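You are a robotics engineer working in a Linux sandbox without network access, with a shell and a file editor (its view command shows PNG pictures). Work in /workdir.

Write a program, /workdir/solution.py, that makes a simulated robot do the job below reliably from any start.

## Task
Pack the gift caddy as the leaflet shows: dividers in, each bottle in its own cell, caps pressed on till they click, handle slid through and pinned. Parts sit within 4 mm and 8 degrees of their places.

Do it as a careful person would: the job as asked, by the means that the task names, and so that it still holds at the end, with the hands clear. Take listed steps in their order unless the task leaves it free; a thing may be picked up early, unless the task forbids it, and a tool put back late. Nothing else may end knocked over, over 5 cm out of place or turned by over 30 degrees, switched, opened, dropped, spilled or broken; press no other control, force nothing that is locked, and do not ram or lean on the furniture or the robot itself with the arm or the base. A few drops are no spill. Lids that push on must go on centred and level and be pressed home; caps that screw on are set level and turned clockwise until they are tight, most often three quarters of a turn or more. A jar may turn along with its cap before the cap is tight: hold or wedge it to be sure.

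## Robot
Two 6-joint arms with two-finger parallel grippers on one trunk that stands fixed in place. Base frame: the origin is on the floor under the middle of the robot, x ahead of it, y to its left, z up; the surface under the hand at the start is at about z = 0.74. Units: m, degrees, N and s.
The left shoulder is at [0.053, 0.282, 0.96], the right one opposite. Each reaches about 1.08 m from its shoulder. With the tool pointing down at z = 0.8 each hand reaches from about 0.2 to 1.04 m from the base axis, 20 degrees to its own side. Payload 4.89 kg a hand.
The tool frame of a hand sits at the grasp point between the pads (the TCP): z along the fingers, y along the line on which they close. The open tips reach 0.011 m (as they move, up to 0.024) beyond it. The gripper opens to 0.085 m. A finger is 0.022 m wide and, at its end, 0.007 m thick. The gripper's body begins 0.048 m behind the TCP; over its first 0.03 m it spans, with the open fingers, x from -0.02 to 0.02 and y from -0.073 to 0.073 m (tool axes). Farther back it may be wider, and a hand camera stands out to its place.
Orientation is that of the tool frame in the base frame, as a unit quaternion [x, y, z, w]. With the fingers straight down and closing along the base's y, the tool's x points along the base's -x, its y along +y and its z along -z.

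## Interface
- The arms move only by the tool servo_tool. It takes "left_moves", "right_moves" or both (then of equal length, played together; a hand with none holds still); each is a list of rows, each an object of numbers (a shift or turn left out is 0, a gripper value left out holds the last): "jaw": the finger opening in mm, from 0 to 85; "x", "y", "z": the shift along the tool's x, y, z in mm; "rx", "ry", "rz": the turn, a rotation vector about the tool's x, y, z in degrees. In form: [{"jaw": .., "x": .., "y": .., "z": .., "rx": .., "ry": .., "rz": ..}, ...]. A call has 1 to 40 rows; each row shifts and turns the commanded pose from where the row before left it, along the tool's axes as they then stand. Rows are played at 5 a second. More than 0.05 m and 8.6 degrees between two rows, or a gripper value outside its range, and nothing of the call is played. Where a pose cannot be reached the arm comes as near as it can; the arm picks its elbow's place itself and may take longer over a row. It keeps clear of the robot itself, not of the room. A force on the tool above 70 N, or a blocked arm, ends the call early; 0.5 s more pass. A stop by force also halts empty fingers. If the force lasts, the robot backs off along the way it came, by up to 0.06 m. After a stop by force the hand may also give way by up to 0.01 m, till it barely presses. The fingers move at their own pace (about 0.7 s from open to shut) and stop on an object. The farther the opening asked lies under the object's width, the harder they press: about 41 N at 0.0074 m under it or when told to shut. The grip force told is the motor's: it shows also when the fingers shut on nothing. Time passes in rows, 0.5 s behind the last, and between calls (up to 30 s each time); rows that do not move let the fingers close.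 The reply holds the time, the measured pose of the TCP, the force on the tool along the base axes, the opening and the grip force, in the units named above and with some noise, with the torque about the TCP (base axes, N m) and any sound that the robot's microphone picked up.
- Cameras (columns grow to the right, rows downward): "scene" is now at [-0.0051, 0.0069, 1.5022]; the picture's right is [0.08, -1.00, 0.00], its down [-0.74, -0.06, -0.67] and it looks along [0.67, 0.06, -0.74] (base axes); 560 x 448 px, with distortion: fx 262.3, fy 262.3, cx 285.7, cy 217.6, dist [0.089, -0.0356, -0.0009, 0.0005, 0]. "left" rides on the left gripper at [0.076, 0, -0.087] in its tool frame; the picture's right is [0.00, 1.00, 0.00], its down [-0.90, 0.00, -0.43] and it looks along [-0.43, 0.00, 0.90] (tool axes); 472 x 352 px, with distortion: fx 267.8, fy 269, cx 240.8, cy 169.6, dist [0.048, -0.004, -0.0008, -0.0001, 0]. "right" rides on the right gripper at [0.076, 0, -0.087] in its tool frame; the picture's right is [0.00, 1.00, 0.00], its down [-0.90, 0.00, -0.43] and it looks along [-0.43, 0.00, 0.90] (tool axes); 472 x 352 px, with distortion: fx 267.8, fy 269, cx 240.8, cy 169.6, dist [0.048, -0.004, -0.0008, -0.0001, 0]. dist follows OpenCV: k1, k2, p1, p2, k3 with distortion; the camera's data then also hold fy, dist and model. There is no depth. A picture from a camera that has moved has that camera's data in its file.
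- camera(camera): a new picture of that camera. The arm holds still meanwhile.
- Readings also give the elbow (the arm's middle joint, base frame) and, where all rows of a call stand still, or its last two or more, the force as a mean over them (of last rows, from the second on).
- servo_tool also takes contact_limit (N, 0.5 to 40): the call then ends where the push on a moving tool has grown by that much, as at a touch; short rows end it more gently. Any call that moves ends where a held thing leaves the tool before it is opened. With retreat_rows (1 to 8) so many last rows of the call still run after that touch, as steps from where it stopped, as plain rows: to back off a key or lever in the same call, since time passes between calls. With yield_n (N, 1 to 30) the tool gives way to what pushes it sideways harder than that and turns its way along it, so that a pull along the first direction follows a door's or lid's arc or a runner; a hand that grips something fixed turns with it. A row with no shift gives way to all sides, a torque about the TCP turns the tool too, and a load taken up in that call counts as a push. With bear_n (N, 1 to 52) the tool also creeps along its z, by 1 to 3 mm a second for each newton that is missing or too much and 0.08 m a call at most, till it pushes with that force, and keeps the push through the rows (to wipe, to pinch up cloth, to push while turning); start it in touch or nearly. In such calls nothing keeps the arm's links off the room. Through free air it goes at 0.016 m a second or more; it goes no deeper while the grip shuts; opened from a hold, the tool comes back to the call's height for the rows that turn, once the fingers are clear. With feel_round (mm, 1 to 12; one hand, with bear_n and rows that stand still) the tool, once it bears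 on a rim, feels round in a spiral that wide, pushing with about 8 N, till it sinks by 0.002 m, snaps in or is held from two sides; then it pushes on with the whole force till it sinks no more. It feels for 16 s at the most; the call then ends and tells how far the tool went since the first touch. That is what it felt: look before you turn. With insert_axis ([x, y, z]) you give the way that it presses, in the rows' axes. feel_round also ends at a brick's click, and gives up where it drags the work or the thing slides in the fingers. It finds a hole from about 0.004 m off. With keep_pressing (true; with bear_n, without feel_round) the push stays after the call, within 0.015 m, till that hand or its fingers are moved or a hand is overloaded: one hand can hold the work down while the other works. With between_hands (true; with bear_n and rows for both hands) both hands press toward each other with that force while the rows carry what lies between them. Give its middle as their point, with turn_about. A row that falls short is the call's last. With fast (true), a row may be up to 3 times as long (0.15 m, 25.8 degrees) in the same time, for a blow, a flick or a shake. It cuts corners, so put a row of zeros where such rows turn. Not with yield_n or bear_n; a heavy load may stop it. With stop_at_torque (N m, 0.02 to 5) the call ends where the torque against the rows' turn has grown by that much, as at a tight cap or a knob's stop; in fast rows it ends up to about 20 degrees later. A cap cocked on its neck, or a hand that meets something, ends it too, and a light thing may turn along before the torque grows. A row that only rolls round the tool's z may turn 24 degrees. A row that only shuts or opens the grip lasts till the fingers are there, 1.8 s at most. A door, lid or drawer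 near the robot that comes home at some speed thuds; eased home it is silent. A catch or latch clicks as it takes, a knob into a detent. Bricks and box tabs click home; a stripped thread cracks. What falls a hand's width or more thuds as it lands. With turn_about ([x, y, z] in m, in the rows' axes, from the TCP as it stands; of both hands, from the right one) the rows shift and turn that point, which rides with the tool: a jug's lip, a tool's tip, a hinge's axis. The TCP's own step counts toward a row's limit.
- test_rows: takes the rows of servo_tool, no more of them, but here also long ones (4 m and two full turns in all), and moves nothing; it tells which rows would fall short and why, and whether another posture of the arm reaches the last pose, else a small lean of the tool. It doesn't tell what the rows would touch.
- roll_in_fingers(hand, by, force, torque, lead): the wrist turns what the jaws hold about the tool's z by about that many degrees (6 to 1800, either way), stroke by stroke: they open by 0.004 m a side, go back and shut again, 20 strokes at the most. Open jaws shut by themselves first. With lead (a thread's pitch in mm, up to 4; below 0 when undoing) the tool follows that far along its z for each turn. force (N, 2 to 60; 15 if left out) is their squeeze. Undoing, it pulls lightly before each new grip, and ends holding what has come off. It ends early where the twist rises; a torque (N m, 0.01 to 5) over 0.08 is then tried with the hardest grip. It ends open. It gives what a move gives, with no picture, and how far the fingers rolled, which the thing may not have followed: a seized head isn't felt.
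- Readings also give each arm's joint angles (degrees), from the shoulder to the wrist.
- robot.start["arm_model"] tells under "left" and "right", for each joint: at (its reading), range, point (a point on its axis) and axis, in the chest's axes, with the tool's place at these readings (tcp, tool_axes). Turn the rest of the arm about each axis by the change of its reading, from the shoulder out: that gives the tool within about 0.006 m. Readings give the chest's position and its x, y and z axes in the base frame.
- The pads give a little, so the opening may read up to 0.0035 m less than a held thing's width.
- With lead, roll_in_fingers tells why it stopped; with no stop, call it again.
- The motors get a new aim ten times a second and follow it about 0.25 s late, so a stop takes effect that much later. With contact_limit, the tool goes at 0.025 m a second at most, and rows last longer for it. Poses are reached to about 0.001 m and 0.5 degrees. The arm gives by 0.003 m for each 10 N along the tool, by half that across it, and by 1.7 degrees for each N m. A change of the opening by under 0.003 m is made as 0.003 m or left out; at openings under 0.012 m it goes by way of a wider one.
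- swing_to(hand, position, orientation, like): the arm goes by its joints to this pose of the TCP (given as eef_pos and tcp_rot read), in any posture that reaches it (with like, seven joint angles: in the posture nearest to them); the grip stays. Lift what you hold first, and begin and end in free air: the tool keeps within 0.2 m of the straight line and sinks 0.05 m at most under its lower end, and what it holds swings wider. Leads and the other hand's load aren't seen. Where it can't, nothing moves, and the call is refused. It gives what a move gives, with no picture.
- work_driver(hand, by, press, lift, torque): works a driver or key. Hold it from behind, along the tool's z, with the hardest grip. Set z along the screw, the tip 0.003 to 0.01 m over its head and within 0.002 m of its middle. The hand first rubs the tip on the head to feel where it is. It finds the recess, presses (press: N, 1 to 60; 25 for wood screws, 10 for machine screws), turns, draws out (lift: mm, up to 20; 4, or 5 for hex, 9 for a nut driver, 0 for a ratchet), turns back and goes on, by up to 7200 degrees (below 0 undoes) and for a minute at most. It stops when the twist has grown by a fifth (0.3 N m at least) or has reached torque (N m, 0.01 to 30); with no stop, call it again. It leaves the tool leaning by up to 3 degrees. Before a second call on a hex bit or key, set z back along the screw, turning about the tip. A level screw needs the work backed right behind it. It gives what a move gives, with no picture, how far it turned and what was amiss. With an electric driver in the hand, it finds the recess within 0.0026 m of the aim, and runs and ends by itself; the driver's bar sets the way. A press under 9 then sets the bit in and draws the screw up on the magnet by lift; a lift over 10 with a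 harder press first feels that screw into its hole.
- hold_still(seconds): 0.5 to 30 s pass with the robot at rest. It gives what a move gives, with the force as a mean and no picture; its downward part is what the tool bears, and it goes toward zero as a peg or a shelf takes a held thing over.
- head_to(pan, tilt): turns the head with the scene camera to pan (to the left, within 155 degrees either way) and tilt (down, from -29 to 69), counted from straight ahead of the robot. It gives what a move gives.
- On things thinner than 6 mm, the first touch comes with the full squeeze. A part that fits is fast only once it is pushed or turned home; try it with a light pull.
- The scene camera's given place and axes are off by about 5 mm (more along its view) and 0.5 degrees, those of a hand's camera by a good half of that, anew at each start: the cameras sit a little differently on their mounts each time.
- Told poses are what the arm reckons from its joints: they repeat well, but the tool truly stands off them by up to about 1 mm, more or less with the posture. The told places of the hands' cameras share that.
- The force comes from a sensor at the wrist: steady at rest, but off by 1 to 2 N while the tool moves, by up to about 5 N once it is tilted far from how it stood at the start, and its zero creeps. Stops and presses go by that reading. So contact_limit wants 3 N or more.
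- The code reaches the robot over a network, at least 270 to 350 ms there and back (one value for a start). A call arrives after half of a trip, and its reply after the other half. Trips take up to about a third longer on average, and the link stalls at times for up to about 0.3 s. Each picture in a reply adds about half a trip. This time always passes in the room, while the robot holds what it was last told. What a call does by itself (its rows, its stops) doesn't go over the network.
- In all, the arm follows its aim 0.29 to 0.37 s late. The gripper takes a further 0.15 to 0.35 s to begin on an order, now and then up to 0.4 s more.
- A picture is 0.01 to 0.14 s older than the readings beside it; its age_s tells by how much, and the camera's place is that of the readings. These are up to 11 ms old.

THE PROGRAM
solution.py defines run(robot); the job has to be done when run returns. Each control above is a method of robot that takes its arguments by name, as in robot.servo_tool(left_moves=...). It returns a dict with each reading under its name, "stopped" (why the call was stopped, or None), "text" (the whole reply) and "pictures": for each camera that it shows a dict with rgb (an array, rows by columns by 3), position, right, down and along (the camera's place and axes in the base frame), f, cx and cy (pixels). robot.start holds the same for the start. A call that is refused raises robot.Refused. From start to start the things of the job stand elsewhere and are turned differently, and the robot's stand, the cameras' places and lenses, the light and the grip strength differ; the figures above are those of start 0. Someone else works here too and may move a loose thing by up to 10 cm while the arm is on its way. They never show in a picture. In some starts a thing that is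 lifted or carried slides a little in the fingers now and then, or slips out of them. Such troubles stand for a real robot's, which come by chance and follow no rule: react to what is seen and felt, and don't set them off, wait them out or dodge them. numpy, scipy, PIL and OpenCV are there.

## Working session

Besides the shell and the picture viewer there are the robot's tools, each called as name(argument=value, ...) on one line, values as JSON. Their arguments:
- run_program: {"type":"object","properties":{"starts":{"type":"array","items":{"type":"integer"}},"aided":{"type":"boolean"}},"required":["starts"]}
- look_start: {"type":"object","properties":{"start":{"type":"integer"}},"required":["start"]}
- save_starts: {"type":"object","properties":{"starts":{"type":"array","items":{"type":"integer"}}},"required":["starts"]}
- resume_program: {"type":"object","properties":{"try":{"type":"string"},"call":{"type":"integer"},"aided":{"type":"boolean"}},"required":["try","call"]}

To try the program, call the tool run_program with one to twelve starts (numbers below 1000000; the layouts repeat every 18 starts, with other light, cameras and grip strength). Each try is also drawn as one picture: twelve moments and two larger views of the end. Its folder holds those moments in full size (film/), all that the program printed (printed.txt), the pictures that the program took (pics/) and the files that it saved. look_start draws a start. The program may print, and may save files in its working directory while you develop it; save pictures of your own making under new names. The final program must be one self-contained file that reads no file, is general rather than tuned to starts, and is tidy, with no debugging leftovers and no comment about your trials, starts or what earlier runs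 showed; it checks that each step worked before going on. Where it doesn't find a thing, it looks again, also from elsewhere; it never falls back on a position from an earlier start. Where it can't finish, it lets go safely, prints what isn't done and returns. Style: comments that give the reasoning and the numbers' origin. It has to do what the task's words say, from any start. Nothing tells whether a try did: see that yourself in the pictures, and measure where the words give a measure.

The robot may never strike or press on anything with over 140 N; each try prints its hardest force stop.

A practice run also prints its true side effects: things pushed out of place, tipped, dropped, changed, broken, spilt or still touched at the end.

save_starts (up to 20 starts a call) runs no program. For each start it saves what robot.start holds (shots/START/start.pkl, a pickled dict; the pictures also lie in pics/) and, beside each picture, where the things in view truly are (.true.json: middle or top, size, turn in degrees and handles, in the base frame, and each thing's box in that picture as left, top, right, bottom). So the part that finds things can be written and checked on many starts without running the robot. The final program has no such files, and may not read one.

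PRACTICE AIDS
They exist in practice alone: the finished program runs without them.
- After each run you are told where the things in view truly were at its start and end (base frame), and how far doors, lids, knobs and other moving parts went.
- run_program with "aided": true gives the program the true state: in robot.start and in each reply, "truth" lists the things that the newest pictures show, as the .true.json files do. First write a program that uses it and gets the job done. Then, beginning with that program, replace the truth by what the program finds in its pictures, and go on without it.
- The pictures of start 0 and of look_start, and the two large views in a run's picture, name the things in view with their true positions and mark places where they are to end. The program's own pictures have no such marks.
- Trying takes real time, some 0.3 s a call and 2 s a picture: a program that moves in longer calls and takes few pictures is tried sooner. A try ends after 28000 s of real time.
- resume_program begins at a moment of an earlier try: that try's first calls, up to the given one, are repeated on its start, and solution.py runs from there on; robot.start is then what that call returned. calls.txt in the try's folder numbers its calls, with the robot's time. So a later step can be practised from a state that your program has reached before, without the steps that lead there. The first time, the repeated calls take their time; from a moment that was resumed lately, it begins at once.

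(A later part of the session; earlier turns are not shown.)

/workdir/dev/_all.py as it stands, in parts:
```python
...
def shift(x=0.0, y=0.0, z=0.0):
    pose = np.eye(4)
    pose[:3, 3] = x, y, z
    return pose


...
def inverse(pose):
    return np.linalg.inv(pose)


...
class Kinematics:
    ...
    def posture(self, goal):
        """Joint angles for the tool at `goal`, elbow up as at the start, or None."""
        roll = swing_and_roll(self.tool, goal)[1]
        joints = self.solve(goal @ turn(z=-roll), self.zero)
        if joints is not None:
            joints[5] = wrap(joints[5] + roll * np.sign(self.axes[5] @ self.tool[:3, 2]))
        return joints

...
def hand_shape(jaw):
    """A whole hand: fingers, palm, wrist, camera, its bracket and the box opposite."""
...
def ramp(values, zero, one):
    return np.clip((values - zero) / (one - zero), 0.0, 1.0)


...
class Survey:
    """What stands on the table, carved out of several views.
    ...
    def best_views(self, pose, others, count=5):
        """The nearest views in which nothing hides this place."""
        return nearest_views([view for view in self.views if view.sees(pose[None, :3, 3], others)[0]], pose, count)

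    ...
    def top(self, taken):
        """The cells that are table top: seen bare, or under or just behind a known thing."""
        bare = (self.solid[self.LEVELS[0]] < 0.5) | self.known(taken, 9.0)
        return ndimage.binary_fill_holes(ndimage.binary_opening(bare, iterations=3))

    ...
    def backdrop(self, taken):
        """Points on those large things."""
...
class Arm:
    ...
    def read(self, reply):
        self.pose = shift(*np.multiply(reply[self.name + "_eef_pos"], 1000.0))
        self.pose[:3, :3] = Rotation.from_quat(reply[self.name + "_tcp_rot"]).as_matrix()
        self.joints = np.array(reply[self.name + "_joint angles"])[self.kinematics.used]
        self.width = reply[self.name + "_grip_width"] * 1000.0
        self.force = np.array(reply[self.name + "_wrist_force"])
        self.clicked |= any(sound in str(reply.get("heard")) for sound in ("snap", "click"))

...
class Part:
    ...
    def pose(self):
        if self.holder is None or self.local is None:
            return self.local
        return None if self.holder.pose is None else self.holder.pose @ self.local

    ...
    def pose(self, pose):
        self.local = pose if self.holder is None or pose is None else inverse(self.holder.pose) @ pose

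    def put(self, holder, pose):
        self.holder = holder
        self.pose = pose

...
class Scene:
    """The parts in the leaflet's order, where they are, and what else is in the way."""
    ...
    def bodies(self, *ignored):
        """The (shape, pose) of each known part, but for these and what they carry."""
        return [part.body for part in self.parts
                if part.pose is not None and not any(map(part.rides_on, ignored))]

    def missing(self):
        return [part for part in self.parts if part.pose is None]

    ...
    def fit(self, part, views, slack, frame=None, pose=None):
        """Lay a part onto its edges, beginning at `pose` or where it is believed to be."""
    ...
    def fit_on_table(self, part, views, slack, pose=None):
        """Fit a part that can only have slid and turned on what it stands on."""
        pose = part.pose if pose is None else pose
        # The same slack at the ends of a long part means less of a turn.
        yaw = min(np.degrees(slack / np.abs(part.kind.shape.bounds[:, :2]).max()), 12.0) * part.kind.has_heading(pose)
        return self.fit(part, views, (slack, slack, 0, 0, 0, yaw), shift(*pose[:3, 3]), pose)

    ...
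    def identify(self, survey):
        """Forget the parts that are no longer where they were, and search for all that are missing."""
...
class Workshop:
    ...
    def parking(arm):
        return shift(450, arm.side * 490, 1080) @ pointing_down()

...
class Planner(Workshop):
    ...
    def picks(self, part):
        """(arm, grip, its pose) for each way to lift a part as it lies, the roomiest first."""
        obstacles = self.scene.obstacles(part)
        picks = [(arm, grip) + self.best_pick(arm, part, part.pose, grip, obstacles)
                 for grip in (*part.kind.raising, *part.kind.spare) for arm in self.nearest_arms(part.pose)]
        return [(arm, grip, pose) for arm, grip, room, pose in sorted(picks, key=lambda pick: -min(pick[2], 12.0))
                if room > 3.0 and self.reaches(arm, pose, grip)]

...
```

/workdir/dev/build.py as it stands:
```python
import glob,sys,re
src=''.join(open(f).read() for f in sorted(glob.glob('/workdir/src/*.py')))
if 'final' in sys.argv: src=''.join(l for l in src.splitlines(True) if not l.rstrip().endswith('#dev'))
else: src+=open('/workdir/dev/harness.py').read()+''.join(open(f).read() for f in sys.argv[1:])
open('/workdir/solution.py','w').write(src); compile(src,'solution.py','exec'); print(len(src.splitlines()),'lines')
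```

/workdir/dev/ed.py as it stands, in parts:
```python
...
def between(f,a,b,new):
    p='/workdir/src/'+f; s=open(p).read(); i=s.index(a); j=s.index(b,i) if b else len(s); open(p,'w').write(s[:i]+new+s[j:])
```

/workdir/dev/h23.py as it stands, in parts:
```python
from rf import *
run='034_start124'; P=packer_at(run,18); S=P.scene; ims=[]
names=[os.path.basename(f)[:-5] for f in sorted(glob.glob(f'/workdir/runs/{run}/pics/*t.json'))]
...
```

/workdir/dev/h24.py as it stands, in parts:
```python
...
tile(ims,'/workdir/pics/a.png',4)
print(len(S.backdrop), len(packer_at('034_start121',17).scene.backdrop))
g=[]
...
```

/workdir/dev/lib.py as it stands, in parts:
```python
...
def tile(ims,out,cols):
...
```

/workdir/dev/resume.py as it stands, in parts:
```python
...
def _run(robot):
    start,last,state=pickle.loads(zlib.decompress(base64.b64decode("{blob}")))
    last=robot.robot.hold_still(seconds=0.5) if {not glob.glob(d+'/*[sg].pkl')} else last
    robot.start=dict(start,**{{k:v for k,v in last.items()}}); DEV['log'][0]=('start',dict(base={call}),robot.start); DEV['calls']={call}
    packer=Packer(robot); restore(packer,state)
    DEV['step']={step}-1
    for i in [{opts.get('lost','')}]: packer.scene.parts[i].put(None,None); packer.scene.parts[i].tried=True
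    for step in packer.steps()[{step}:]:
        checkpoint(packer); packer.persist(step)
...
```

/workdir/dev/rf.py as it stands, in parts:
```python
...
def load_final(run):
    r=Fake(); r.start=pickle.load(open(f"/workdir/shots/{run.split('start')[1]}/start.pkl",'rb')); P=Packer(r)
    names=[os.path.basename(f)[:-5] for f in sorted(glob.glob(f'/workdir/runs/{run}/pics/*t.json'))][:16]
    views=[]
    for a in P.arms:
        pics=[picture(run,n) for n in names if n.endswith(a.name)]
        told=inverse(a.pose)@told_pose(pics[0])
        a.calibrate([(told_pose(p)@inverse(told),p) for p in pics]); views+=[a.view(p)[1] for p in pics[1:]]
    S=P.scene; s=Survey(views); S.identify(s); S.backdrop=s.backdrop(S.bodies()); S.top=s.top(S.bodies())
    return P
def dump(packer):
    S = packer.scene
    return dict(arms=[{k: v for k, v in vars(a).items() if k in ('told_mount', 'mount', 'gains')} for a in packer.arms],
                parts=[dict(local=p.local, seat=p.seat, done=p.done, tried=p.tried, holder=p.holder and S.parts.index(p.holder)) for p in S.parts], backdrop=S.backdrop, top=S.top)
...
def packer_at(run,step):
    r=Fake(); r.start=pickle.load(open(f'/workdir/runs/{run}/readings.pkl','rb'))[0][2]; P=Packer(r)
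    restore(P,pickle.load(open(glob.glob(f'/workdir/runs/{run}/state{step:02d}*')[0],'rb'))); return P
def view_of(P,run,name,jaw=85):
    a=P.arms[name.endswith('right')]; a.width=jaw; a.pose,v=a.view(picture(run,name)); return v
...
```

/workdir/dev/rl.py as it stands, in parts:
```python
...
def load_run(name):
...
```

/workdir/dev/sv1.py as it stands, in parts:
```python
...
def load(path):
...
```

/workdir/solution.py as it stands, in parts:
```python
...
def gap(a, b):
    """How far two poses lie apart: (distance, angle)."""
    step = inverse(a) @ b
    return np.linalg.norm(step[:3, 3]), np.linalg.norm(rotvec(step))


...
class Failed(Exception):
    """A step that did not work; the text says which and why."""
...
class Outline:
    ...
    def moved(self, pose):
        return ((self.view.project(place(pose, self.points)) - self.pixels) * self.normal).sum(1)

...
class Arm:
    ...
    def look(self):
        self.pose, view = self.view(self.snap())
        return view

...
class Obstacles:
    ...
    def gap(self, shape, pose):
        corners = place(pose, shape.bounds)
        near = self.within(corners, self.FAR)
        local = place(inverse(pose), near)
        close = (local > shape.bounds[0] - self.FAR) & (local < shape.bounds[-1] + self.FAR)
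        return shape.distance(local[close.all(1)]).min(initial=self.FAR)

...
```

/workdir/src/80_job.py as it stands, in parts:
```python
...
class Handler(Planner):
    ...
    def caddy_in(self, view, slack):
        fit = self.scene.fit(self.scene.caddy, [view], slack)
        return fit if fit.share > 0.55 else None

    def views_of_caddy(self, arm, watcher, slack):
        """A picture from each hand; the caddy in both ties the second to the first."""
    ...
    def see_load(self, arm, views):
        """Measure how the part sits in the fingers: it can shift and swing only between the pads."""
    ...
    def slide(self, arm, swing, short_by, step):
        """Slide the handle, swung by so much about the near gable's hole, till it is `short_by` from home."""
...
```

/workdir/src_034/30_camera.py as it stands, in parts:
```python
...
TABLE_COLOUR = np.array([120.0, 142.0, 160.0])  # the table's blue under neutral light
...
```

View /workdir/pics/a.png

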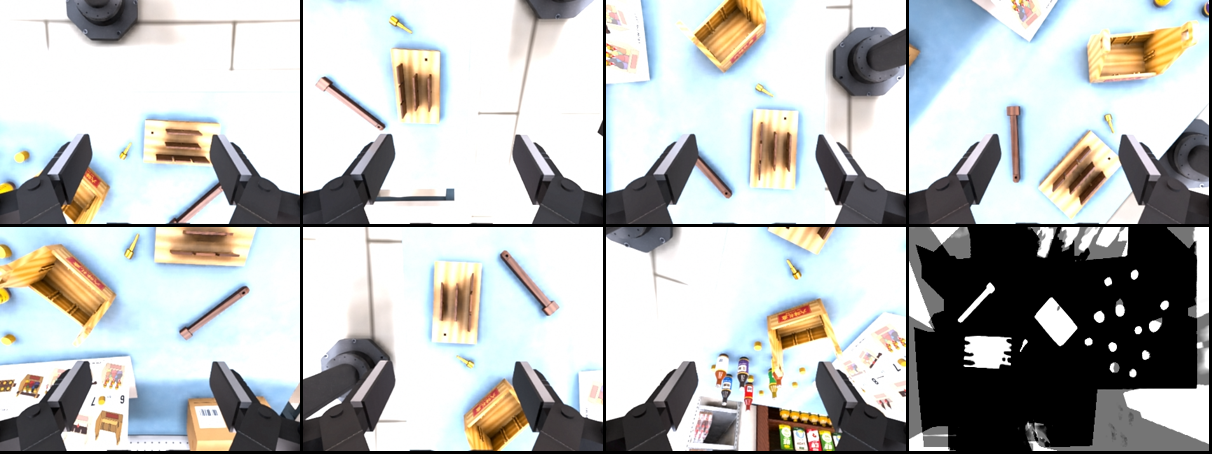

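```bash
cd /workdir/dev && cat > h25.py <<'E'
from rf import *
import copy
run='034_start124'; P=packer_at(run,18); ims=[]
names=[os.path.basename(f)[:-5] for f in sorted(glob.glob(f'/workdir/runs/{run}/pics/*t.json'))]
for lo,hi in ((1,24),(398,418)):
  for a,b in ((None,None),(-3,0),(2,6)):
    vs=[view_of(P,run,n) for n in names if lo<=int(n[:3])<=hi]
    if a is not None:
        for v in vs:
            r=cv2.GaussianBlur(v.rgb.astype(np.float32),(0,0),.7); v.table=(v.table*ramp(r[...,2]-r[...,0],a,b)).astype(np.float32)
    s=Survey(vs); ims.append(Image.fromarray(np.uint8(255*s.solid[9.0][::-1,::-1])).convert('RGB'))
    S=Scene() if lo==1 else packer_at(run,18).scene
    if lo>1: S.handle.put(None,None); S.handle.tried=True
    S.identify(s); print(lo,a,[p.name for p in S.missing()],len(S.backdrop(S.bodies())),[ '%.2f'%S.fit_on_table(p,s.best_views(p.pose,S.bodies(p)),4.).share for p in (S.rack,S.caddy,S.pin,S.handle) if p.pose is not None])
tile(ims,'/workdir/pics/a.png',3)
E
python3 h25.py
```

```text
Traceback (most recent call last):
  File "/workdir/dev/h25.py", line 14, in <module>
    S.identify(s); print(lo,a,[p.name for p in S.missing()],len(S.backdrop(S.bodies())),[ '%.2f'%S.fit_on_table(p,s.best_views(p.pose,S.bodies(p)),4.).share for p in (S.rack,S.caddy,S.pin,S.handle) if p.pose is not None])
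                                                                ~~~~~~~~~~^^^^^^^^^^^^
TypeError: 'numpy.ndarray' object is not callable
```

View /workdir/pics/a.png

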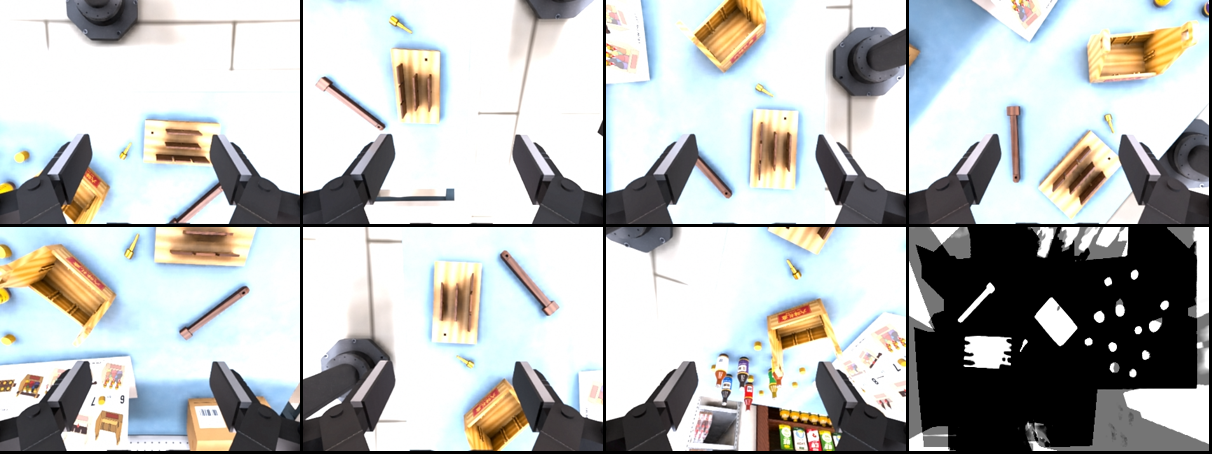

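```bash
cd /workdir/dev && sed -i 's/len(S.backdrop(S/len(s.backdrop(S/; s/((None,None),(-3,0),(2,6))/((None,None),(2,6),(6,12))/' h25.py && python3 h25.py
```

```text
1 None [] 2240 ['0.75', '0.77', '0.82', '0.96']
1 2 [] 5416 ['0.92', '0.79', '0.83', '0.97']
1 6 [] 5866 ['0.93', '0.79', '0.83', '0.97']
398 None ['rack'] 1019 ['0.81', '0.79', '0.91']
398 2 [] 3286 ['0.94', '0.84', '0.79', '0.89']
398 6 [] 3447 ['0.95', '0.84', '0.79', '0.89']
```

View /workdir/pics/a.png

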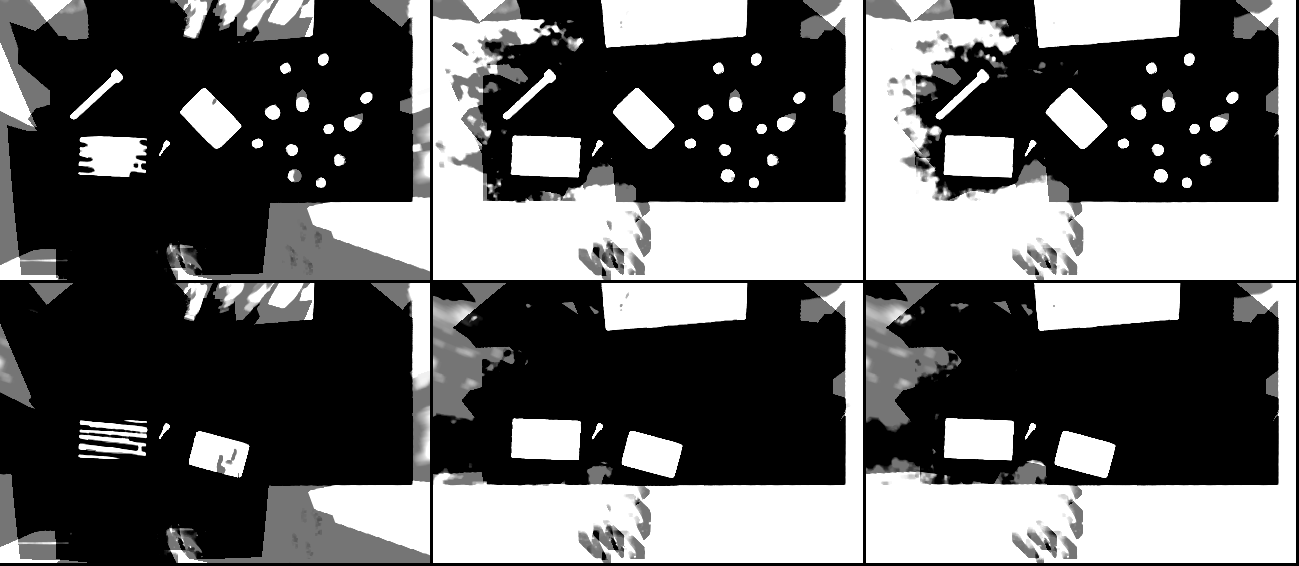

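```bash
cd /workdir/dev && python3 - <<'E'
from ed import *
between('30_camera.py',"        logs = np.log((cv2.GaussianBlur(self.colour","    @functools.cached_property\n    def wood",'''        logs = np.log((cv2.GaussianBlur(self.colour, (0, 0), 0.7) + 2.0) / TABLE_COLOUR)
        red, green, blue = np.moveaxis(logs, -1, 0)
        # In a glaring picture the gains would give the table's colour to all that is burnt out white.
        raw = cv2.GaussianBlur(self.rgb.astype(np.float32), (0, 0), 0.7)
        burnt = ramp(raw[..., 0], 170.0, 190.0) * ramp(raw[..., 2] - raw[..., 0], 6.0, 2.0)
        # The bare table stays within -0.1 and +0.15 of its mean blueness; white
        # paper lies at -0.29 and the vinegar's blue label beyond +0.8.
        return (ramp(blue - red, -0.21, -0.13) * ramp(blue - red, 0.55, 0.35)
                * ramp(np.abs(green - (red + blue) / 2), 0.14, 0.08)
                * ramp(green, -1.15, -0.85) * (1.0 - burnt)).astype(np.float32)

''')
E
sed -i 's/((None,None),(2,6),(6,12))/((None,None),)/; s/((1,24),(398,418))/((1,24),(398,418),(444,464))/' h25.py && python3 h25.py; python3 - <<'E'
from rf import *
worst=0
for run in ['032_start96','033_start104','033_start111','027_start85','032_start100']:
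    log,views,_=load_run(run); d=[]
    for v in list(views.values())[:14]:
        raw=cv2.GaussianBlur(v.rgb.astype(np.float32),(0,0),.7); new=v.table; keep=v.rgb; v.rgb=keep*0; del v.table; d.append(abs(v.table-new).mean())
    print(run,max(d))
# mock of the cap against the handle
run='034_start121'; P=packer_at(run,17); S=P.scene
names=[os.path.basename(f)[:-5] for f in sorted(glob.glob(f'/workdir/runs/{run}/pics/*t.json'))][-14:]
s=Survey([view_of(P,run,n) for n in names]); S.caps[5].put(None,None); S.identify(s); S.backdrop=s.backdrop(S.bodies()); S.top=s.top(S.bodies())
for a in P.arms: a.pose=P.parking(a); a.joints=a.kinematics.posture(a.pose)
print([p.name for p in S.missing()],six(S.caps[5].pose),[(a.name,g.width) for a,g,p in P.picks(S.caps[5])])
E
cd /workdir; sed -i "s/last=robot.robot.hold_still(seconds=0.5) if {not glob.glob(d+'\/\*\[sg\].pkl')} else last/last=robot.robot.hold_still(seconds=0.5) if {len(log)==1 or not glob.glob(d+'\/*[sg].pkl')} else last/" dev/resume.py; grep -n hold_still dev/resume.py; python3 dev/resume.py 034_start124 18 call=346 lost=17
```

```text
1 None [] 5395 ['0.91', '0.79', '0.83', '0.97']
398 None [] 3233 ['0.90', '0.84', '0.79', '0.89']
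444 None [] 4282 ['0.89', '0.89', '0.81', '0.77']
032_start96 0.0
033_start104 0.00018012233
033_start111 0.00081174757
027_start85 0.00013712366
032_start100 4.6256446e-05
[] [737.39 382.44 752.5   15.97  88.97 -15.97] [('left', 20.0)]
14:    last=robot.robot.hold_still(seconds=0.5) if {len(log)==1 or not glob.glob(d+'/*[sg].pkl')} else last
2426 lines
resume 034_start124 call 346
```

View /workdir/pics/a.png

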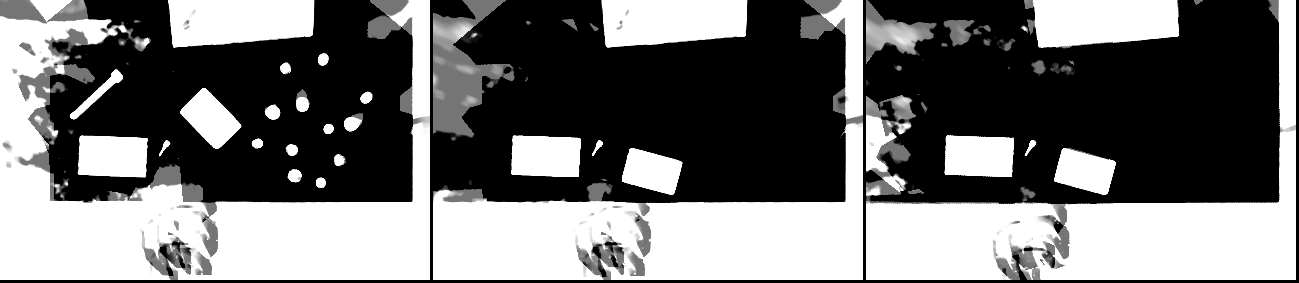

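resume_program(try="034_start124", call=346)

```text
start 124: the program ran to its end; ended at 972 s after 74 calls; force stops 0; side effects: none; picture: runs/037_start124/film.png
truly, at the start (base frame, m): gift caddy middle [0.812, 0.118, 0.825], turned -136.0 degrees; long divider middle [0.734, 0.406, 0.771], turned -93.0 degrees; short divider middle [0.699, 0.407, 0.771], turned -93.0 degrees; short divider middle [0.664, 0.409, 0.771], turned -93.0 degrees; purple soy miniature middle [0.718, -0.128, 0.802], turned -148.0 degrees; red chilli oil miniature middle [0.795, -0.303, 0.802], turned -50.0 degrees; yellow sesame oil miniature middle [0.83, -0.071, 0.802], turned 153.0 degrees; blue vinegar miniature middle [0.689, -0.267, 0.802], turned -165.0 degrees; green pepper oil miniature middle [0.852, -0.159, 0.802], turned -54.0 degrees; white rice wine miniature middle [0.641, -0.137, 0.802], turned -17.0 degrees; caddy handle middle [0.881, 0.461, 0.748], turned 133.0 degrees; handle pin middle [0.722, 0.257, 0.749], turned 59.0 degrees; gift cap middle [0.963, -0.108, 0.75], turned 71.0 degrees; gift cap middle [0.874, -0.351, 0.75], turned -47.0 degrees; gift cap middle [0.738, -0.025, 0.75], turned 174.0 degrees; gift cap middle [0.62, -0.214, 0.75], turned -40.0 degrees
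truly, at the end (base frame, m): gift caddy middle [0.654, 0.092, 0.825], turned -105.0 degrees; purple soy miniature middle [0.644, 0.144, 0.81], turned -88.0 degrees; red chilli oil miniature middle [0.632, 0.098, 0.81], turned -110.0 degrees; yellow sesame oil miniature middle [0.621, 0.054, 0.81], turned -117.0 degrees; blue vinegar miniature middle [0.687, 0.129, 0.81], turned 105.0 degrees; green pepper oil miniature middle [0.675, 0.085, 0.81], turned -159.0 degrees; white rice wine miniature middle [0.664, 0.042, 0.81], turned -138.0 degrees; caddy handle middle [0.654, 0.093, 0.891], turned -105.0 degrees; handle pin middle [0.632, 0.011, 0.903], turned 165.0 degrees; gift cap middle [0.644, 0.144, 0.865], turned 101.0 degrees; gift cap middle [0.675, 0.085, 0.865], turned -107.0 degrees; gift cap middle [0.664, 0.042, 0.865], turned -36.0 degrees; gift cap middle [0.621, 0.054, 0.865], turned 65.0 degrees; gift cap middle [0.687, 0.129, 0.865], turned -33.0 degrees; gift cap middle [0.632, 0.098, 0.865], turned -23.0 degrees; divider holder middle [0.699, 0.407, 0.75], turned -92.0 degrees
Setback: the handle is not to be seen.
```

```bash
cd /workdir && grep -v "travel\|fit" runs/037_start124/log.txt | cut -c1-150 | head -40; python3 dev/resume.py 034_start121 17 lost=16
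```

```text
[346 0s] === step 18
[346 0s] TROUBLE the handle is not to be seen
[373 858s] survey: missing []
[374 865s] lookout 0.77
[377 870s]   seated handle [-30.8   1.9  -1.4  -0.    1.9   2.2]
[381 880s]   grasp [ 0.2 -0.2  0.4 -0.2 -0.1 -0. ] w 31.9 [-0.5 -0.1 -0.4]
[382 887s]   end [-166.8    0.2   -0.3   -0.     0.3    0.1] [-0.7 -0.7 -1. ]
[386 892s]     hold vs grip [ 0.5 -0.2 -1.4  0.  -0.1  0. ]
[386 892s]   off [-201.    -0.1   36.4   -0.3   -0.4    0.1]
[390 897s]     hold vs grip [-0.1 -0.2 -0.5  0.  -0.2  0.1]
[390 897s]   off [-182.2    0.7   -0.3   -0.3    0.4   -0. ]
[392 908s]   end [-38.7   0.1   0.2   0.   -0.1  -0. ] [-0.8  0.3 -0.7]
[393 914s]    stop left stopped in row 22 (left hand): the force on the tool changed by as much as  [-0.9  1.1 -0.9]
[393 914s]   end [-0.3  0.4 -0.1 -0.   0.2  0.1] [-0.9  1.1 -0.9]
[397 917s]   seated handle [-0.3  0.3 -0.2 -0.   0.  -0. ]
[397 917s] === step 19
[397 917s] plan pin 8.4 left
[403 935s]   grasp [ 0.7  0.2 -0.6  0.2  0.1  0.2] w 18.0 [ 0.9  2.4 -0.2]
[405 942s] lookout 0.38
[408 948s]     hold vs grip [-1.7 -0.2  1.2  0.  -0.  -0. ]
[408 948s]   off [-50.1   0.1   2.3   0.2  -0.   -0.2]
[412 953s]     hold vs grip [-2.   0.1  1.6  0.  -0.  -0. ]
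[412 953s]   off [-26.9   0.1  -0.7   0.1   0.1  -0.2]
[413 960s]   end [-0.2 -0.1 -0.5  0.1  0.4 -0.1] [1.5 2.1 7. ]
[417 964s]   seated pin [ 0.9 -0.7 -1.2  0.  -0.  -0. ]
[417 964s] === step 20
2426 lines
resume 034_start121 call 361
```

resume_program(try="034_start121", call=361)

```text
start 121: the program ran to its end; ended at 1076 s after 117 calls; force stops 0; side effects: none; picture: runs/038_start121/film.png
truly, at the start (base frame, m): gift caddy middle [0.798, 0.22, 0.825], turned -49.0 degrees; long divider middle [0.624, 0.467, 0.771], turned -91.0 degrees; short divider middle [0.589, 0.468, 0.771], turned -91.0 degrees; short divider middle [0.554, 0.468, 0.771], turned -91.0 degrees; purple soy miniature middle [0.584, -0.181, 0.802], turned 168.0 degrees; red chilli oil miniature middle [0.879, 0.066, 0.802], turned 33.0 degrees; yellow sesame oil miniature middle [0.802, 0.045, 0.802], turned 80.0 degrees; blue vinegar miniature middle [0.719, -0.237, 0.802], turned 115.0 degrees; green pepper oil miniature middle [0.635, 0.001, 0.802], turned -63.0 degrees; white rice wine miniature middle [0.642, 0.082, 0.802], turned -77.0 degrees; caddy handle middle [0.768, 0.393, 0.748], turned 158.0 degrees; handle pin middle [0.591, 0.248, 0.749], turned 121.0 degrees; gift cap middle [0.731, 0.045, 0.75], turned -91.0 degrees; gift cap middle [0.893, -0.227, 0.75], turned -24.0 degrees; gift cap middle [0.62, -0.092, 0.75], turned 152.0 degrees; gift cap middle [0.793, -0.074, 0.75], turned 169.0 degrees
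truly, at the end (base frame, m): gift caddy middle [0.61, 0.15, 0.825], turned -121.0 degrees; purple soy miniature middle [0.614, 0.202, 0.81], turned -148.0 degrees; red chilli oil miniature middle [0.589, 0.162, 0.81], turned -42.0 degrees; yellow sesame oil miniature middle [0.567, 0.123, 0.81], turned 154.0 degrees; blue vinegar miniature middle [0.652, 0.177, 0.81], turned 10.0 degrees; green pepper oil miniature middle [0.629, 0.139, 0.81], turned -2.0 degrees; white rice wine miniature middle [0.606, 0.099, 0.81], turned 176.0 degrees; caddy handle middle [0.611, 0.151, 0.891], turned -121.0 degrees; handle pin middle [0.568, 0.078, 0.903], turned 138.0 degrees; gift cap middle [0.589, 0.162, 0.865], turned 104.0 degrees; gift cap middle [0.629, 0.139, 0.865], turned 169.0 degrees; gift cap middle [0.652, 0.177, 0.865], turned 33.0 degrees; gift cap middle [0.606, 0.099, 0.865], turned -145.0 degrees; gift cap middle [0.614, 0.202, 0.865], turned -148.0 degrees; gift cap middle [0.567, 0.123, 0.865], turned 69.0 degrees; divider holder middle [0.589, 0.468, 0.75], turned -91.0 degrees
Setback: the cap is not to be seen.
```

```bash
cd /workdir; grep -v "travel\|fit\|plan " runs/038_start121/log.txt | cut -c1-130 | head -30; echo "CAP_KIND.spare = CAP_KIND.spare[:-2]" > dev/x_noend.py; python3 dev/resume.py 034_start121 17 lost=16 /workdir/dev/x_noend.py
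```

```text
[361 0s] === step 17
[361 0s] TROUBLE the cap is not to be seen
[387 852s]   spot cap 0.7 0.54 318 [573.9 282. ]
[387 852s]   spot cap 0.52 0.83 587 [756.1 374.7]
[387 852s]   spot cap 0.36 0.38 285 [ 511.2 -190. ]
[387 852s]   spot cap 0.36 0.47 322 [563.6 258.6]
[387 852s]   spot pin 0.94 0.83 761 [564.  271.6]
[387 852s]   spot pin 0.76 0.39 328 [573.8 307.1]
[387 852s]   spot pin 0.75 0.38 328 [585.7 282.6]
[387 852s]   spot pin 0.74 0.41 341 [550.5 293.4]
[387 852s] survey: missing []
[387 852s] relocate cap [742.4 320.3] -15 left
[392 880s]   grasp [-0.3 -0.2 -0.8  0.2  0.4  0.1] w 20.0 [0.3 0.1 1. ]
[395 887s]     hold vs grip [ 0.4  0.1  0.9 -0.   0.   0. ]
[396 891s]    stop left stopped in row 14 (left hand): the force on the tool changed by as much as  [ 0.3 -0.2  0.6]
[396 891s]   down [ 0.3  0.3  0.5  0.3 -0.1  0. ] [ 0.3 -0.2  0.6]
[399 895s] relocate cap [745. 315.] 45 left
[401 902s]    cap end 1 108.35861206054688 108.43727111816406
[404 908s]   grasp [-1.  -0.1 -0.1  0.   0.2 -0.5] w 24.9 [-0.9 -0.3  0.3]
[407 916s]     hold vs grip [-2.  -0.1  4.5  0.   4.1 -0. ]
[408 920s]   down [ 0.1 -0.  -2.8  0.2  0.1  0.3] [ 0.  -0.2  0.5]
[411 924s]    cap end 1 157.51625061035156 158.67373657226562
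[413 930s]    cap end 1 159.37952423095703 161.19363403320312
[416 936s]   grasp [-0.3  0.1 -0.5  0.1  0.  -0.2] w 24.9 [0.4 0.6 0.8]
[419 943s]     hold vs grip [ 0.3 -0.   0.6  0.   0.   0. ]
[419 943s]   off [25.7 -2.3 64.5  0.1  0.   0.3]
[422 953s]    stop left stopped in row 18 (left hand): the force on the tool changed by as much as  [-0.2  1.1  1.8]
[422 953s]   end [-0.1  0.2  1.8 -0.3 -0.4  0.3] [-0.2  1.1  1.8]
[425 956s]   seated cap [ 0.4 -0.3 -1.1 -0.  -0.  -0. ]
[428 962s]    stop left stopped in row 7 (left hand): the force on the tool changed by as much as w [0.  0.2 1.9]
2427 lines
resume 034_start121 call 361
```

resume_program(try="034_start121", call=361)

```text
start 121: the program ran to its end; ended at 1119 s after 146 calls; force stops 0; side effects: none; picture: runs/039_start121/film.png
truly, at the start (base frame, m): gift caddy middle [0.798, 0.22, 0.825], turned -49.0 degrees; long divider middle [0.624, 0.467, 0.771], turned -91.0 degrees; short divider middle [0.589, 0.468, 0.771], turned -91.0 degrees; short divider middle [0.554, 0.468, 0.771], turned -91.0 degrees; purple soy miniature middle [0.584, -0.181, 0.802], turned 168.0 degrees; red chilli oil miniature middle [0.879, 0.066, 0.802], turned 33.0 degrees; yellow sesame oil miniature middle [0.802, 0.045, 0.802], turned 80.0 degrees; blue vinegar miniature middle [0.719, -0.237, 0.802], turned 115.0 degrees; green pepper oil miniature middle [0.635, 0.001, 0.802], turned -63.0 degrees; white rice wine miniature middle [0.642, 0.082, 0.802], turned -77.0 degrees; caddy handle middle [0.768, 0.393, 0.748], turned 158.0 degrees; handle pin middle [0.591, 0.248, 0.749], turned 121.0 degrees; gift cap middle [0.731, 0.045, 0.75], turned -91.0 degrees; gift cap middle [0.893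, -0.227, 0.75], turned -24.0 degrees; gift cap middle [0.62, -0.092, 0.75], turned 152.0 degrees; gift cap middle [0.793, -0.074, 0.75], turned 169.0 degrees
truly, at the end (base frame, m): gift caddy middle [0.609, 0.15, 0.825], turned -120.0 degrees; purple soy miniature middle [0.613, 0.202, 0.81], turned -147.0 degrees; red chilli oil miniature middle [0.589, 0.162, 0.81], turned -42.0 degrees; yellow sesame oil miniature middle [0.566, 0.122, 0.81], turned 155.0 degrees; blue vinegar miniature middle [0.651, 0.178, 0.81], turned 11.0 degrees; green pepper oil miniature middle [0.628, 0.139, 0.81], turned -2.0 degrees; white rice wine miniature middle [0.606, 0.099, 0.81], turned 177.0 degrees; caddy handle middle [0.609, 0.152, 0.891], turned -120.0 degrees; handle pin middle [0.567, 0.078, 0.903], turned 138.0 degrees; gift cap middle [0.589, 0.162, 0.865], turned 104.0 degrees; gift cap middle [0.628, 0.139, 0.865], turned 170.0 degrees; gift cap middle [0.651, 0.178, 0.865], turned 33.0 degrees; gift cap middle [0.606, 0.099, 0.865], turned -144.0 degrees; gift cap middle [0.613, 0.202, 0.865], turned -148.0 degrees; gift cap middle [0.566, 0.122, 0.865], turned 26.0 degrees; divider holder middle [0.589, 0.468, 0.75], turned -91.0 degrees
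Setback: the cap is not to be seen.
Setback: a cap lies the other way round.
```

```bash
cd /workdir && grep "relocate\|TROUBLE" runs/039_start121/log.txt | cut -c1-130; python3 dev/build.py final && python3 dev/lint.py && cp solution.py final_040.py && cp -r src src_040; diff final_034.py solution.py | grep '^>' | cut -c1-125 | head -90
```

```text
[361 0s] TROUBLE the cap is not to be seen
[387 852s] relocate handle [805. 480.] -30 left
[399 898s] relocate cap [754.7 377.6] -48 left
[401 905s] TROUBLE a cap lies the other way round
[427 940s] relocate cap [760. 375.] 30 left
2317 lines
[]
max line 119 trailing ws 0
>         # In a glaring picture the gains would give the table's colour to all that is burnt out white.
>         raw = cv2.GaussianBlur(self.rgb.astype(np.float32), (0, 0), 0.7)
>         burnt = ramp(raw[..., 0], 170.0, 190.0) * ramp(raw[..., 2] - raw[..., 0], 6.0, 2.0)
>                 * ramp(green, -1.15, -0.85) * (1.0 - burnt)).astype(np.float32)
> # has fallen on its head is first laid on its side, with the hand leaning toward its foot; one
> # that has rolled against something is taken by its ends.
>                 + [Grip((0, 0, 7), 25, 6, 0, lean) for lean in (135, -135)]
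>                 + [Grip((0, 0, 10), CAP_HEIGHT, 7, roll=roll) for roll in (90, -90)],
> # the hand at once the handle may bind; with 8 mm of its tip in the far one, it can be let go
>                    enough=24.0, push=5.0, watched=True, crown=(-100, 0, 0))
>         if part is self.handle:
>             # Short of the far gable it hangs askew in the near one, whose hole allows 7 degrees.
>             hanging = [self.fit(part, views, (12, 1, 1, 0, 7, 5), seat @ shift(x=-GABLE_IN), seat @ shift(x=-short))
>                        for short in range(35, 160, 20)]
>             far = max([far] + hanging, key=lambda fit: fit.share + 0.1 * (fit is far))
>     # Slacks for fitting the caddy: for the arms' own errors alone, and for a push as well.
>     UNMOVED = (1.5, 1.5, 1.5, 0.3, 0.3, 0.3)
>     PUSHED = (6.0, 6.0, 2.0, 0.4, 0.4, 4.0)
> 
>         fit = self.scene.fit(self.scene.caddy, [view], slack)
>     def views_of_caddy(self, arm, watcher, slack):
>         caddy, own, whole = self.scene.caddy, arm.look(), None
>         if watcher:
>             side = watcher.look()
>             side.hands.append((hand_shape(arm.jaw), arm.pose))
>             whole = self.caddy_in(side, self.PUSHED)
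>         # The working hand may see just a few edges, along which a fit can slide.  So it is the
>         # watcher that tells whether the caddy has moved, by more than the two arms ever differ.
>         if whole and np.greater(gap(whole.pose, caddy.pose), (3.0, 0.8)).any():
>             caddy.pose = whole.pose
>         fit = self.caddy_in(own, self.UNMOVED if whole else slack)
>         if not (fit or whole):
>         if fit and fit.count > 70:
>         if not whole:
>             return [own]
>         side.pose = caddy.pose @ inverse(whole.pose) @ side.pose
>         return [own, side]
>     def clear_round(self, part):
>         """If one loose neighbour keeps the fingers from a part, carry that away."""
>         for other in self.scene.bottles + self.scene.caps + [self.scene.handle, self.scene.pin]:
>             loose = other is not part and other.holder is None and other.pose is not None
>             # The open fingers reach 73 mm to each side.
>             if loose and apart(part.body, other.body) < 80.0:
>                 with self.scene.supposing({other: None}):
>                     freed = self.picks(part)
>                 if freed and self.picks(other):
>                     self.relocate(other, lambda pose: apart(part.body, (other.kind.shape, pose)) > 80.0)
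>                     return
> 
>     def draw_out(self, arm, part):
>         """Take the handle back out of the near gable."""
>         arm.move(drawn_back(part.pose @ arm.grip.pose, self.HOVER), jaw=arm.grip.width + self.OPENING)
>         self.close_on(arm, part, arm.grip)
>         self.slide(arm, (0, 0), 167.0, 5.0)
>         self.back_out(arm, [pose @ inverse(arm.hold) for pose in part.way_in(part.seat)])
> 
>             tools = self.align(arm, watcher, self.PUSHED)
>                         tools = self.align(arm, watcher, self.UNMOVED)
>         views = self.views_of_caddy(arm, watcher, self.PUSHED)
>             if not self.picks(part):
>                 self.clear_round(part)
>         part.seat, arm.grip = seat, grip
>         if part.kind is HANDLE_KIND and proud > part.kind.enough + 3.0:
>             # It hangs in one gable only, and a push would not find the other's hole.
>             self.draw_out(arm, part)
>             self.insert(arm, watcher)
>             proud = self.see_seated(arm, part, watcher)
```

```bash
cd /workdir/dev && cat > h26.py <<'E'
from rf import *
runs=sorted(os.path.basename(d) for d in glob.glob('/workdir/runs/033_start*'))[int(sys.argv[1])::2]
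out=[]; rng=np.random.default_rng(int(sys.argv[1]))
for run in runs:
    log,views,_=load_run(run); txt=open(f'/workdir/runs/{run}/log.txt').read()
    for step in (2,3,18,19):
        seg=txt.split(f'=== step {step}\n')[1].split('=== step')[0].split('TROUBLE')[0]
        calls=[int(m[1]) for m in re.finditer(r'\[(\d+) \d+s\] +fit\d+ caddy ',seg)]
        pairs=[(a,b) for a,b in zip(calls,calls[1:]) if b==a+1 and views[a].hand!=views[b].hand][:2]
        if not pairs or pairs[0][0]!=calls[0]: continue
        P=packer_at(run,step); S=P.scene; part=[p for p in S.parts if p.base][step-2 if step<5 else step-3]; C=S.caddy.pose.copy()
        for k,(a,b) in enumerate(pairs):
            arm=P.arms[views[a].hand=='right']; arm.pose=views[a].tool; part.holder,part.local=arm,inverse(part.kind.grips[0].pose)
            views[b].hands.append((hand_shape(part.kind.grips[0].width),arm.pose))
            for n in range(7):
                d=0 if n==0 else rng.uniform(12,70); ang=rng.uniform(0,6.28) if n>2 else 3.14*n
                S.caddy.pose=C@shift(d*np.cos(ang),d*np.sin(ang))
                w=S.fit(S.caddy,[views[b]],P.PUSHED)
                if w.share>.55 and n: S.caddy.pose=w.pose
                f=S.fit(S.caddy,[views[a]],P.UNMOVED if w.share>.55 or k else P.PUSHED); out.append((step,k,d,w.share,f.share,f.count,f.expected))
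pickle.dump(out,open(f'/tmp/h26_{sys.argv[1]}.pkl','wb'))
E
python3 -c "import lib" && (python3 h26.py 0 & sleep 3; python3 h26.py 1; wait) && python3 - <<'E'
from lib import *
a=np.array(sum((pickle.load(open(f'/tmp/h26_{k}.pkl','rb')) for k in (0,1)),[]))
t=a[a[:,2]==0]; m=a[a[:,2]>0]
print('true',len(t),'watcher min',t[:,3].min(),'own min',np.sort(t[:,4])[:4],'expected min',t[:,6].min())
print('moved',len(m),'watcher>.55',(m[:,3]>.55).sum(),'>.65',(m[:,3]>.65).sum(),'own>.55',(m[:,4]>.55).sum(),'both>.55',((m[:,3]>.55)&(m[:,4]>.55)).sum(),'w>.55&own>.4',((m[:,3]>.55)&(m[:,4]>.4)).sum())
print(m[(m[:,3]>.55)|(m[:,4]>.55)][:40])
E
```

```text
true 83 watcher min 0.8604166666666667 own min [0.76 0.83 0.83 0.85] expected min 38.0
moved 498 watcher>.55 63 >.65 17 own>.55 73 both>.55 15 w>.55&own>.4 26
[[  2.     0.    14.38   0.67   0.55 151.   274.  ]
 [  3.     0.    12.16   0.64   0.42 189.   451.  ]
 [  3.     1.    13.64   0.69   0.6  194.   326.  ]
 [  3.     1.    19.21   0.58   0.57 164.   290.  ]
 [  3.     1.    50.9    0.56   0.2   83.   425.  ]
 [  3.     1.    51.76   0.56   0.2   85.   425.  ]
 [ 18.     0.    34.56   0.41   0.65  92.   142.  ]
 [ 18.     0.    19.84   0.45   0.67  66.    99.  ]
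 [ 18.     0.    40.18   0.33   0.94  50.    53.  ]
 [ 18.     1.    30.67   0.39   0.72  28.    39.  ]
 [  2.     0.    25.88   0.53   0.57 147.   258.  ]
 [  2.     1.    17.26   0.67   0.17  30.   172.  ]
 [  2.     1.    29.32   0.58   0.12  30.   243.  ]
 [  2.     1.    23.57   0.58   0.3   68.   223.  ]
 [ 18.     0.    68.14   0.44   0.74  97.   131.  ]
 [ 18.     0.    12.85   0.61   0.72  89.   123.  ]
 [ 18.     0.    20.63   0.53   0.77  63.    82.  ]
 [ 18.     1.    25.48   0.49   0.8   91.   114.  ]
 [ 18.     1.    14.35   0.57   0.53  47.    89.  ]
 [ 19.     0.    13.65   0.55   0.73 162.   222.  ]
 [ 19.     1.    31.97   0.37   0.57  96.   167.  ]
 [  2.     1.    14.5    0.58   0.27  72.   262.  ]
 [  3.     0.    12.58   0.69   0.53 253.   480.  ]
 [ 18.     0.    31.97   0.38   0.93 100.   107.  ]
 [ 18.     0.    69.71   0.52   0.63  82.   130.  ]
 [ 18.     0.    30.32   0.49   0.88  42.    48.  ]
 [ 18.     0.    63.05   0.5    0.65  20.    31.  ]
 [ 18.     0.    50.74   0.36   0.73  66.    91.  ]
 [ 18.     0.    65.69   0.26   0.58  32.    55.  ]
 [ 18.     1.    26.33   0.47   0.67  33.    49.  ]
 [ 19.     0.    23.26   0.41   0.66 151.   229.  ]
 [ 19.     0.    12.37   0.58   0.4   90.   226.  ]
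 [ 19.     1.    30.54   0.4    0.56  94.   169.  ]
 [  2.     0.    17.09   0.67   0.37 101.   271.  ]
 [  2.     1.    19.39   0.58   0.08  14.   171.  ]
 [  2.     1.    16.27   0.65   0.17  31.   184.  ]
 [  2.     1.    51.08   0.57   0.1   17.   169.  ]
 [  3.     0.    17.38   0.59   0.34 155.   456.  ]
 [  3.     1.    22.61   0.61   0.37 105.   286.  ]
 [  3.     1.    15.79   0.6    0.15  43.   288.  ]]
```

```bash
cd /workdir/dev && python3 - <<'E'
from lib import *
import re
a=np.array(sum((pickle.load(open(f'/tmp/h26_{k}.pkl','rb')) for k in (0,1)),[])); m=a[a[:,2]>0]
print(m[np.argsort(-m[:,3])[:8]])
low=[];n=0
for f in sorted(glob.glob('/workdir/runs/0[1-3]*/log.txt')):
    if f.split('/')[3]<'014': continue
    r=[(int(x[1]),float(x[2]),int(x[3])) for x in re.finditer(r'\[(\d+) \d+s\] +fit\d+ caddy ([\d.]+)/(\d+)',open(f).read())]
    for p,q in zip(r,r[1:]):
        if q[0]==p[0]+1:
            n+=1
            if q[1]<.8: low.append((f.split('/')[3],q,p[1]))
print(n,len(low),sorted(low,key=lambda l:l[1][1])[:14])
E
```

```text
[[  3.     0.    12.98   0.71   0.34 140.   406.  ]
 [  3.     1.    13.54   0.71   0.67 196.   291.  ]
 [  3.     1.    14.3    0.71   0.61 184.   302.  ]
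 [  3.     1.    13.64   0.69   0.6  194.   326.  ]
 [  3.     0.    12.58   0.69   0.53 253.   480.  ]
 [ 19.     1.    22.89   0.68   0.29  52.   182.  ]
 [ 19.     0.    21.2    0.68   0.91 209.   229.  ]
 [ 19.     1.    14.36   0.68   0.49  35.    71.  ]]
1359 3 [('027_start80', (426, 0.76, 352), 0.95), ('027_start80', (435, 0.76, 334), 1.0), ('027_start80', (430, 0.78, 323), 1.0)]
```

```bash
cd /workdir/dev && python3 - <<'E'
from ed import *
between('80_job.py',"    def views_of_caddy(","    def see_load(",'''    def views_of_caddy(self, arm, watcher, slack):
        """A picture from each hand; the caddy in both ties the second to the first.

        The working hand may see just a few edges, along which a fit can slide.  So it is
        the watcher that tells whether the caddy has moved.
        """
        caddy, own, whole = self.scene.caddy, arm.look(), None
        if watcher:
            side = watcher.look()
            side.hands.append((hand_shape(arm.jaw), arm.pose))
            whole = self.caddy_in(side, self.PUSHED)
        # Shifted along itself, it still meets up to 0.7 of its edges; a fresh survey settles that doubt.
        sure = whole and whole.share > 0.72
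        # The two arms differ by less than 3 mm and 0.8 degrees.
        if sure and np.greater(gap(whole.pose, caddy.pose), (3.0, 0.8)).any():
            caddy.pose = whole.pose
        fit = self.caddy_in(own, self.UNMOVED if whole else slack)
        if not sure and (fit is None or watcher and not self.setbacks):
            raise Failed("the caddy is not where it was")
        # A mere glimpse shows that it is still there, but gets its heading wrong by half a degree.
        if fit and fit.count > 70:
            caddy.pose = fit.pose
        if not whole:
            return [own]
        side.pose = caddy.pose @ inverse(whole.pose) @ side.pose
        return [own, side]

''')
E
sed -i '/^# regression/,$d; /^vs=/,/^S.handle.put(None/d' h22.py; python3 h22.py; cd ..; python3 dev/build.py final && python3 dev/lint.py && cp solution.py final_040.py && rm -r src_040 && cp -r src src_040
```

```text
2 [-0.86  0.35 -1.71 -0.17 -0.03  0.03]
2 [-0.86  0.35 -1.71 -0.17 -0.03  0.03]
0.92 526 [-30.84   1.74  -1.24   0.     1.86   2.17] 1.205580472946167
0.91 518 [-31.01   1.92  -1.54   0.     1.77   2.24] 1.1698963642120361
0.92 519 [-30.89   1.85  -1.43   0.     1.83   2.17] 1.2029831409454346
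2322 lines
[]
max line 119 trailing ws 0
```

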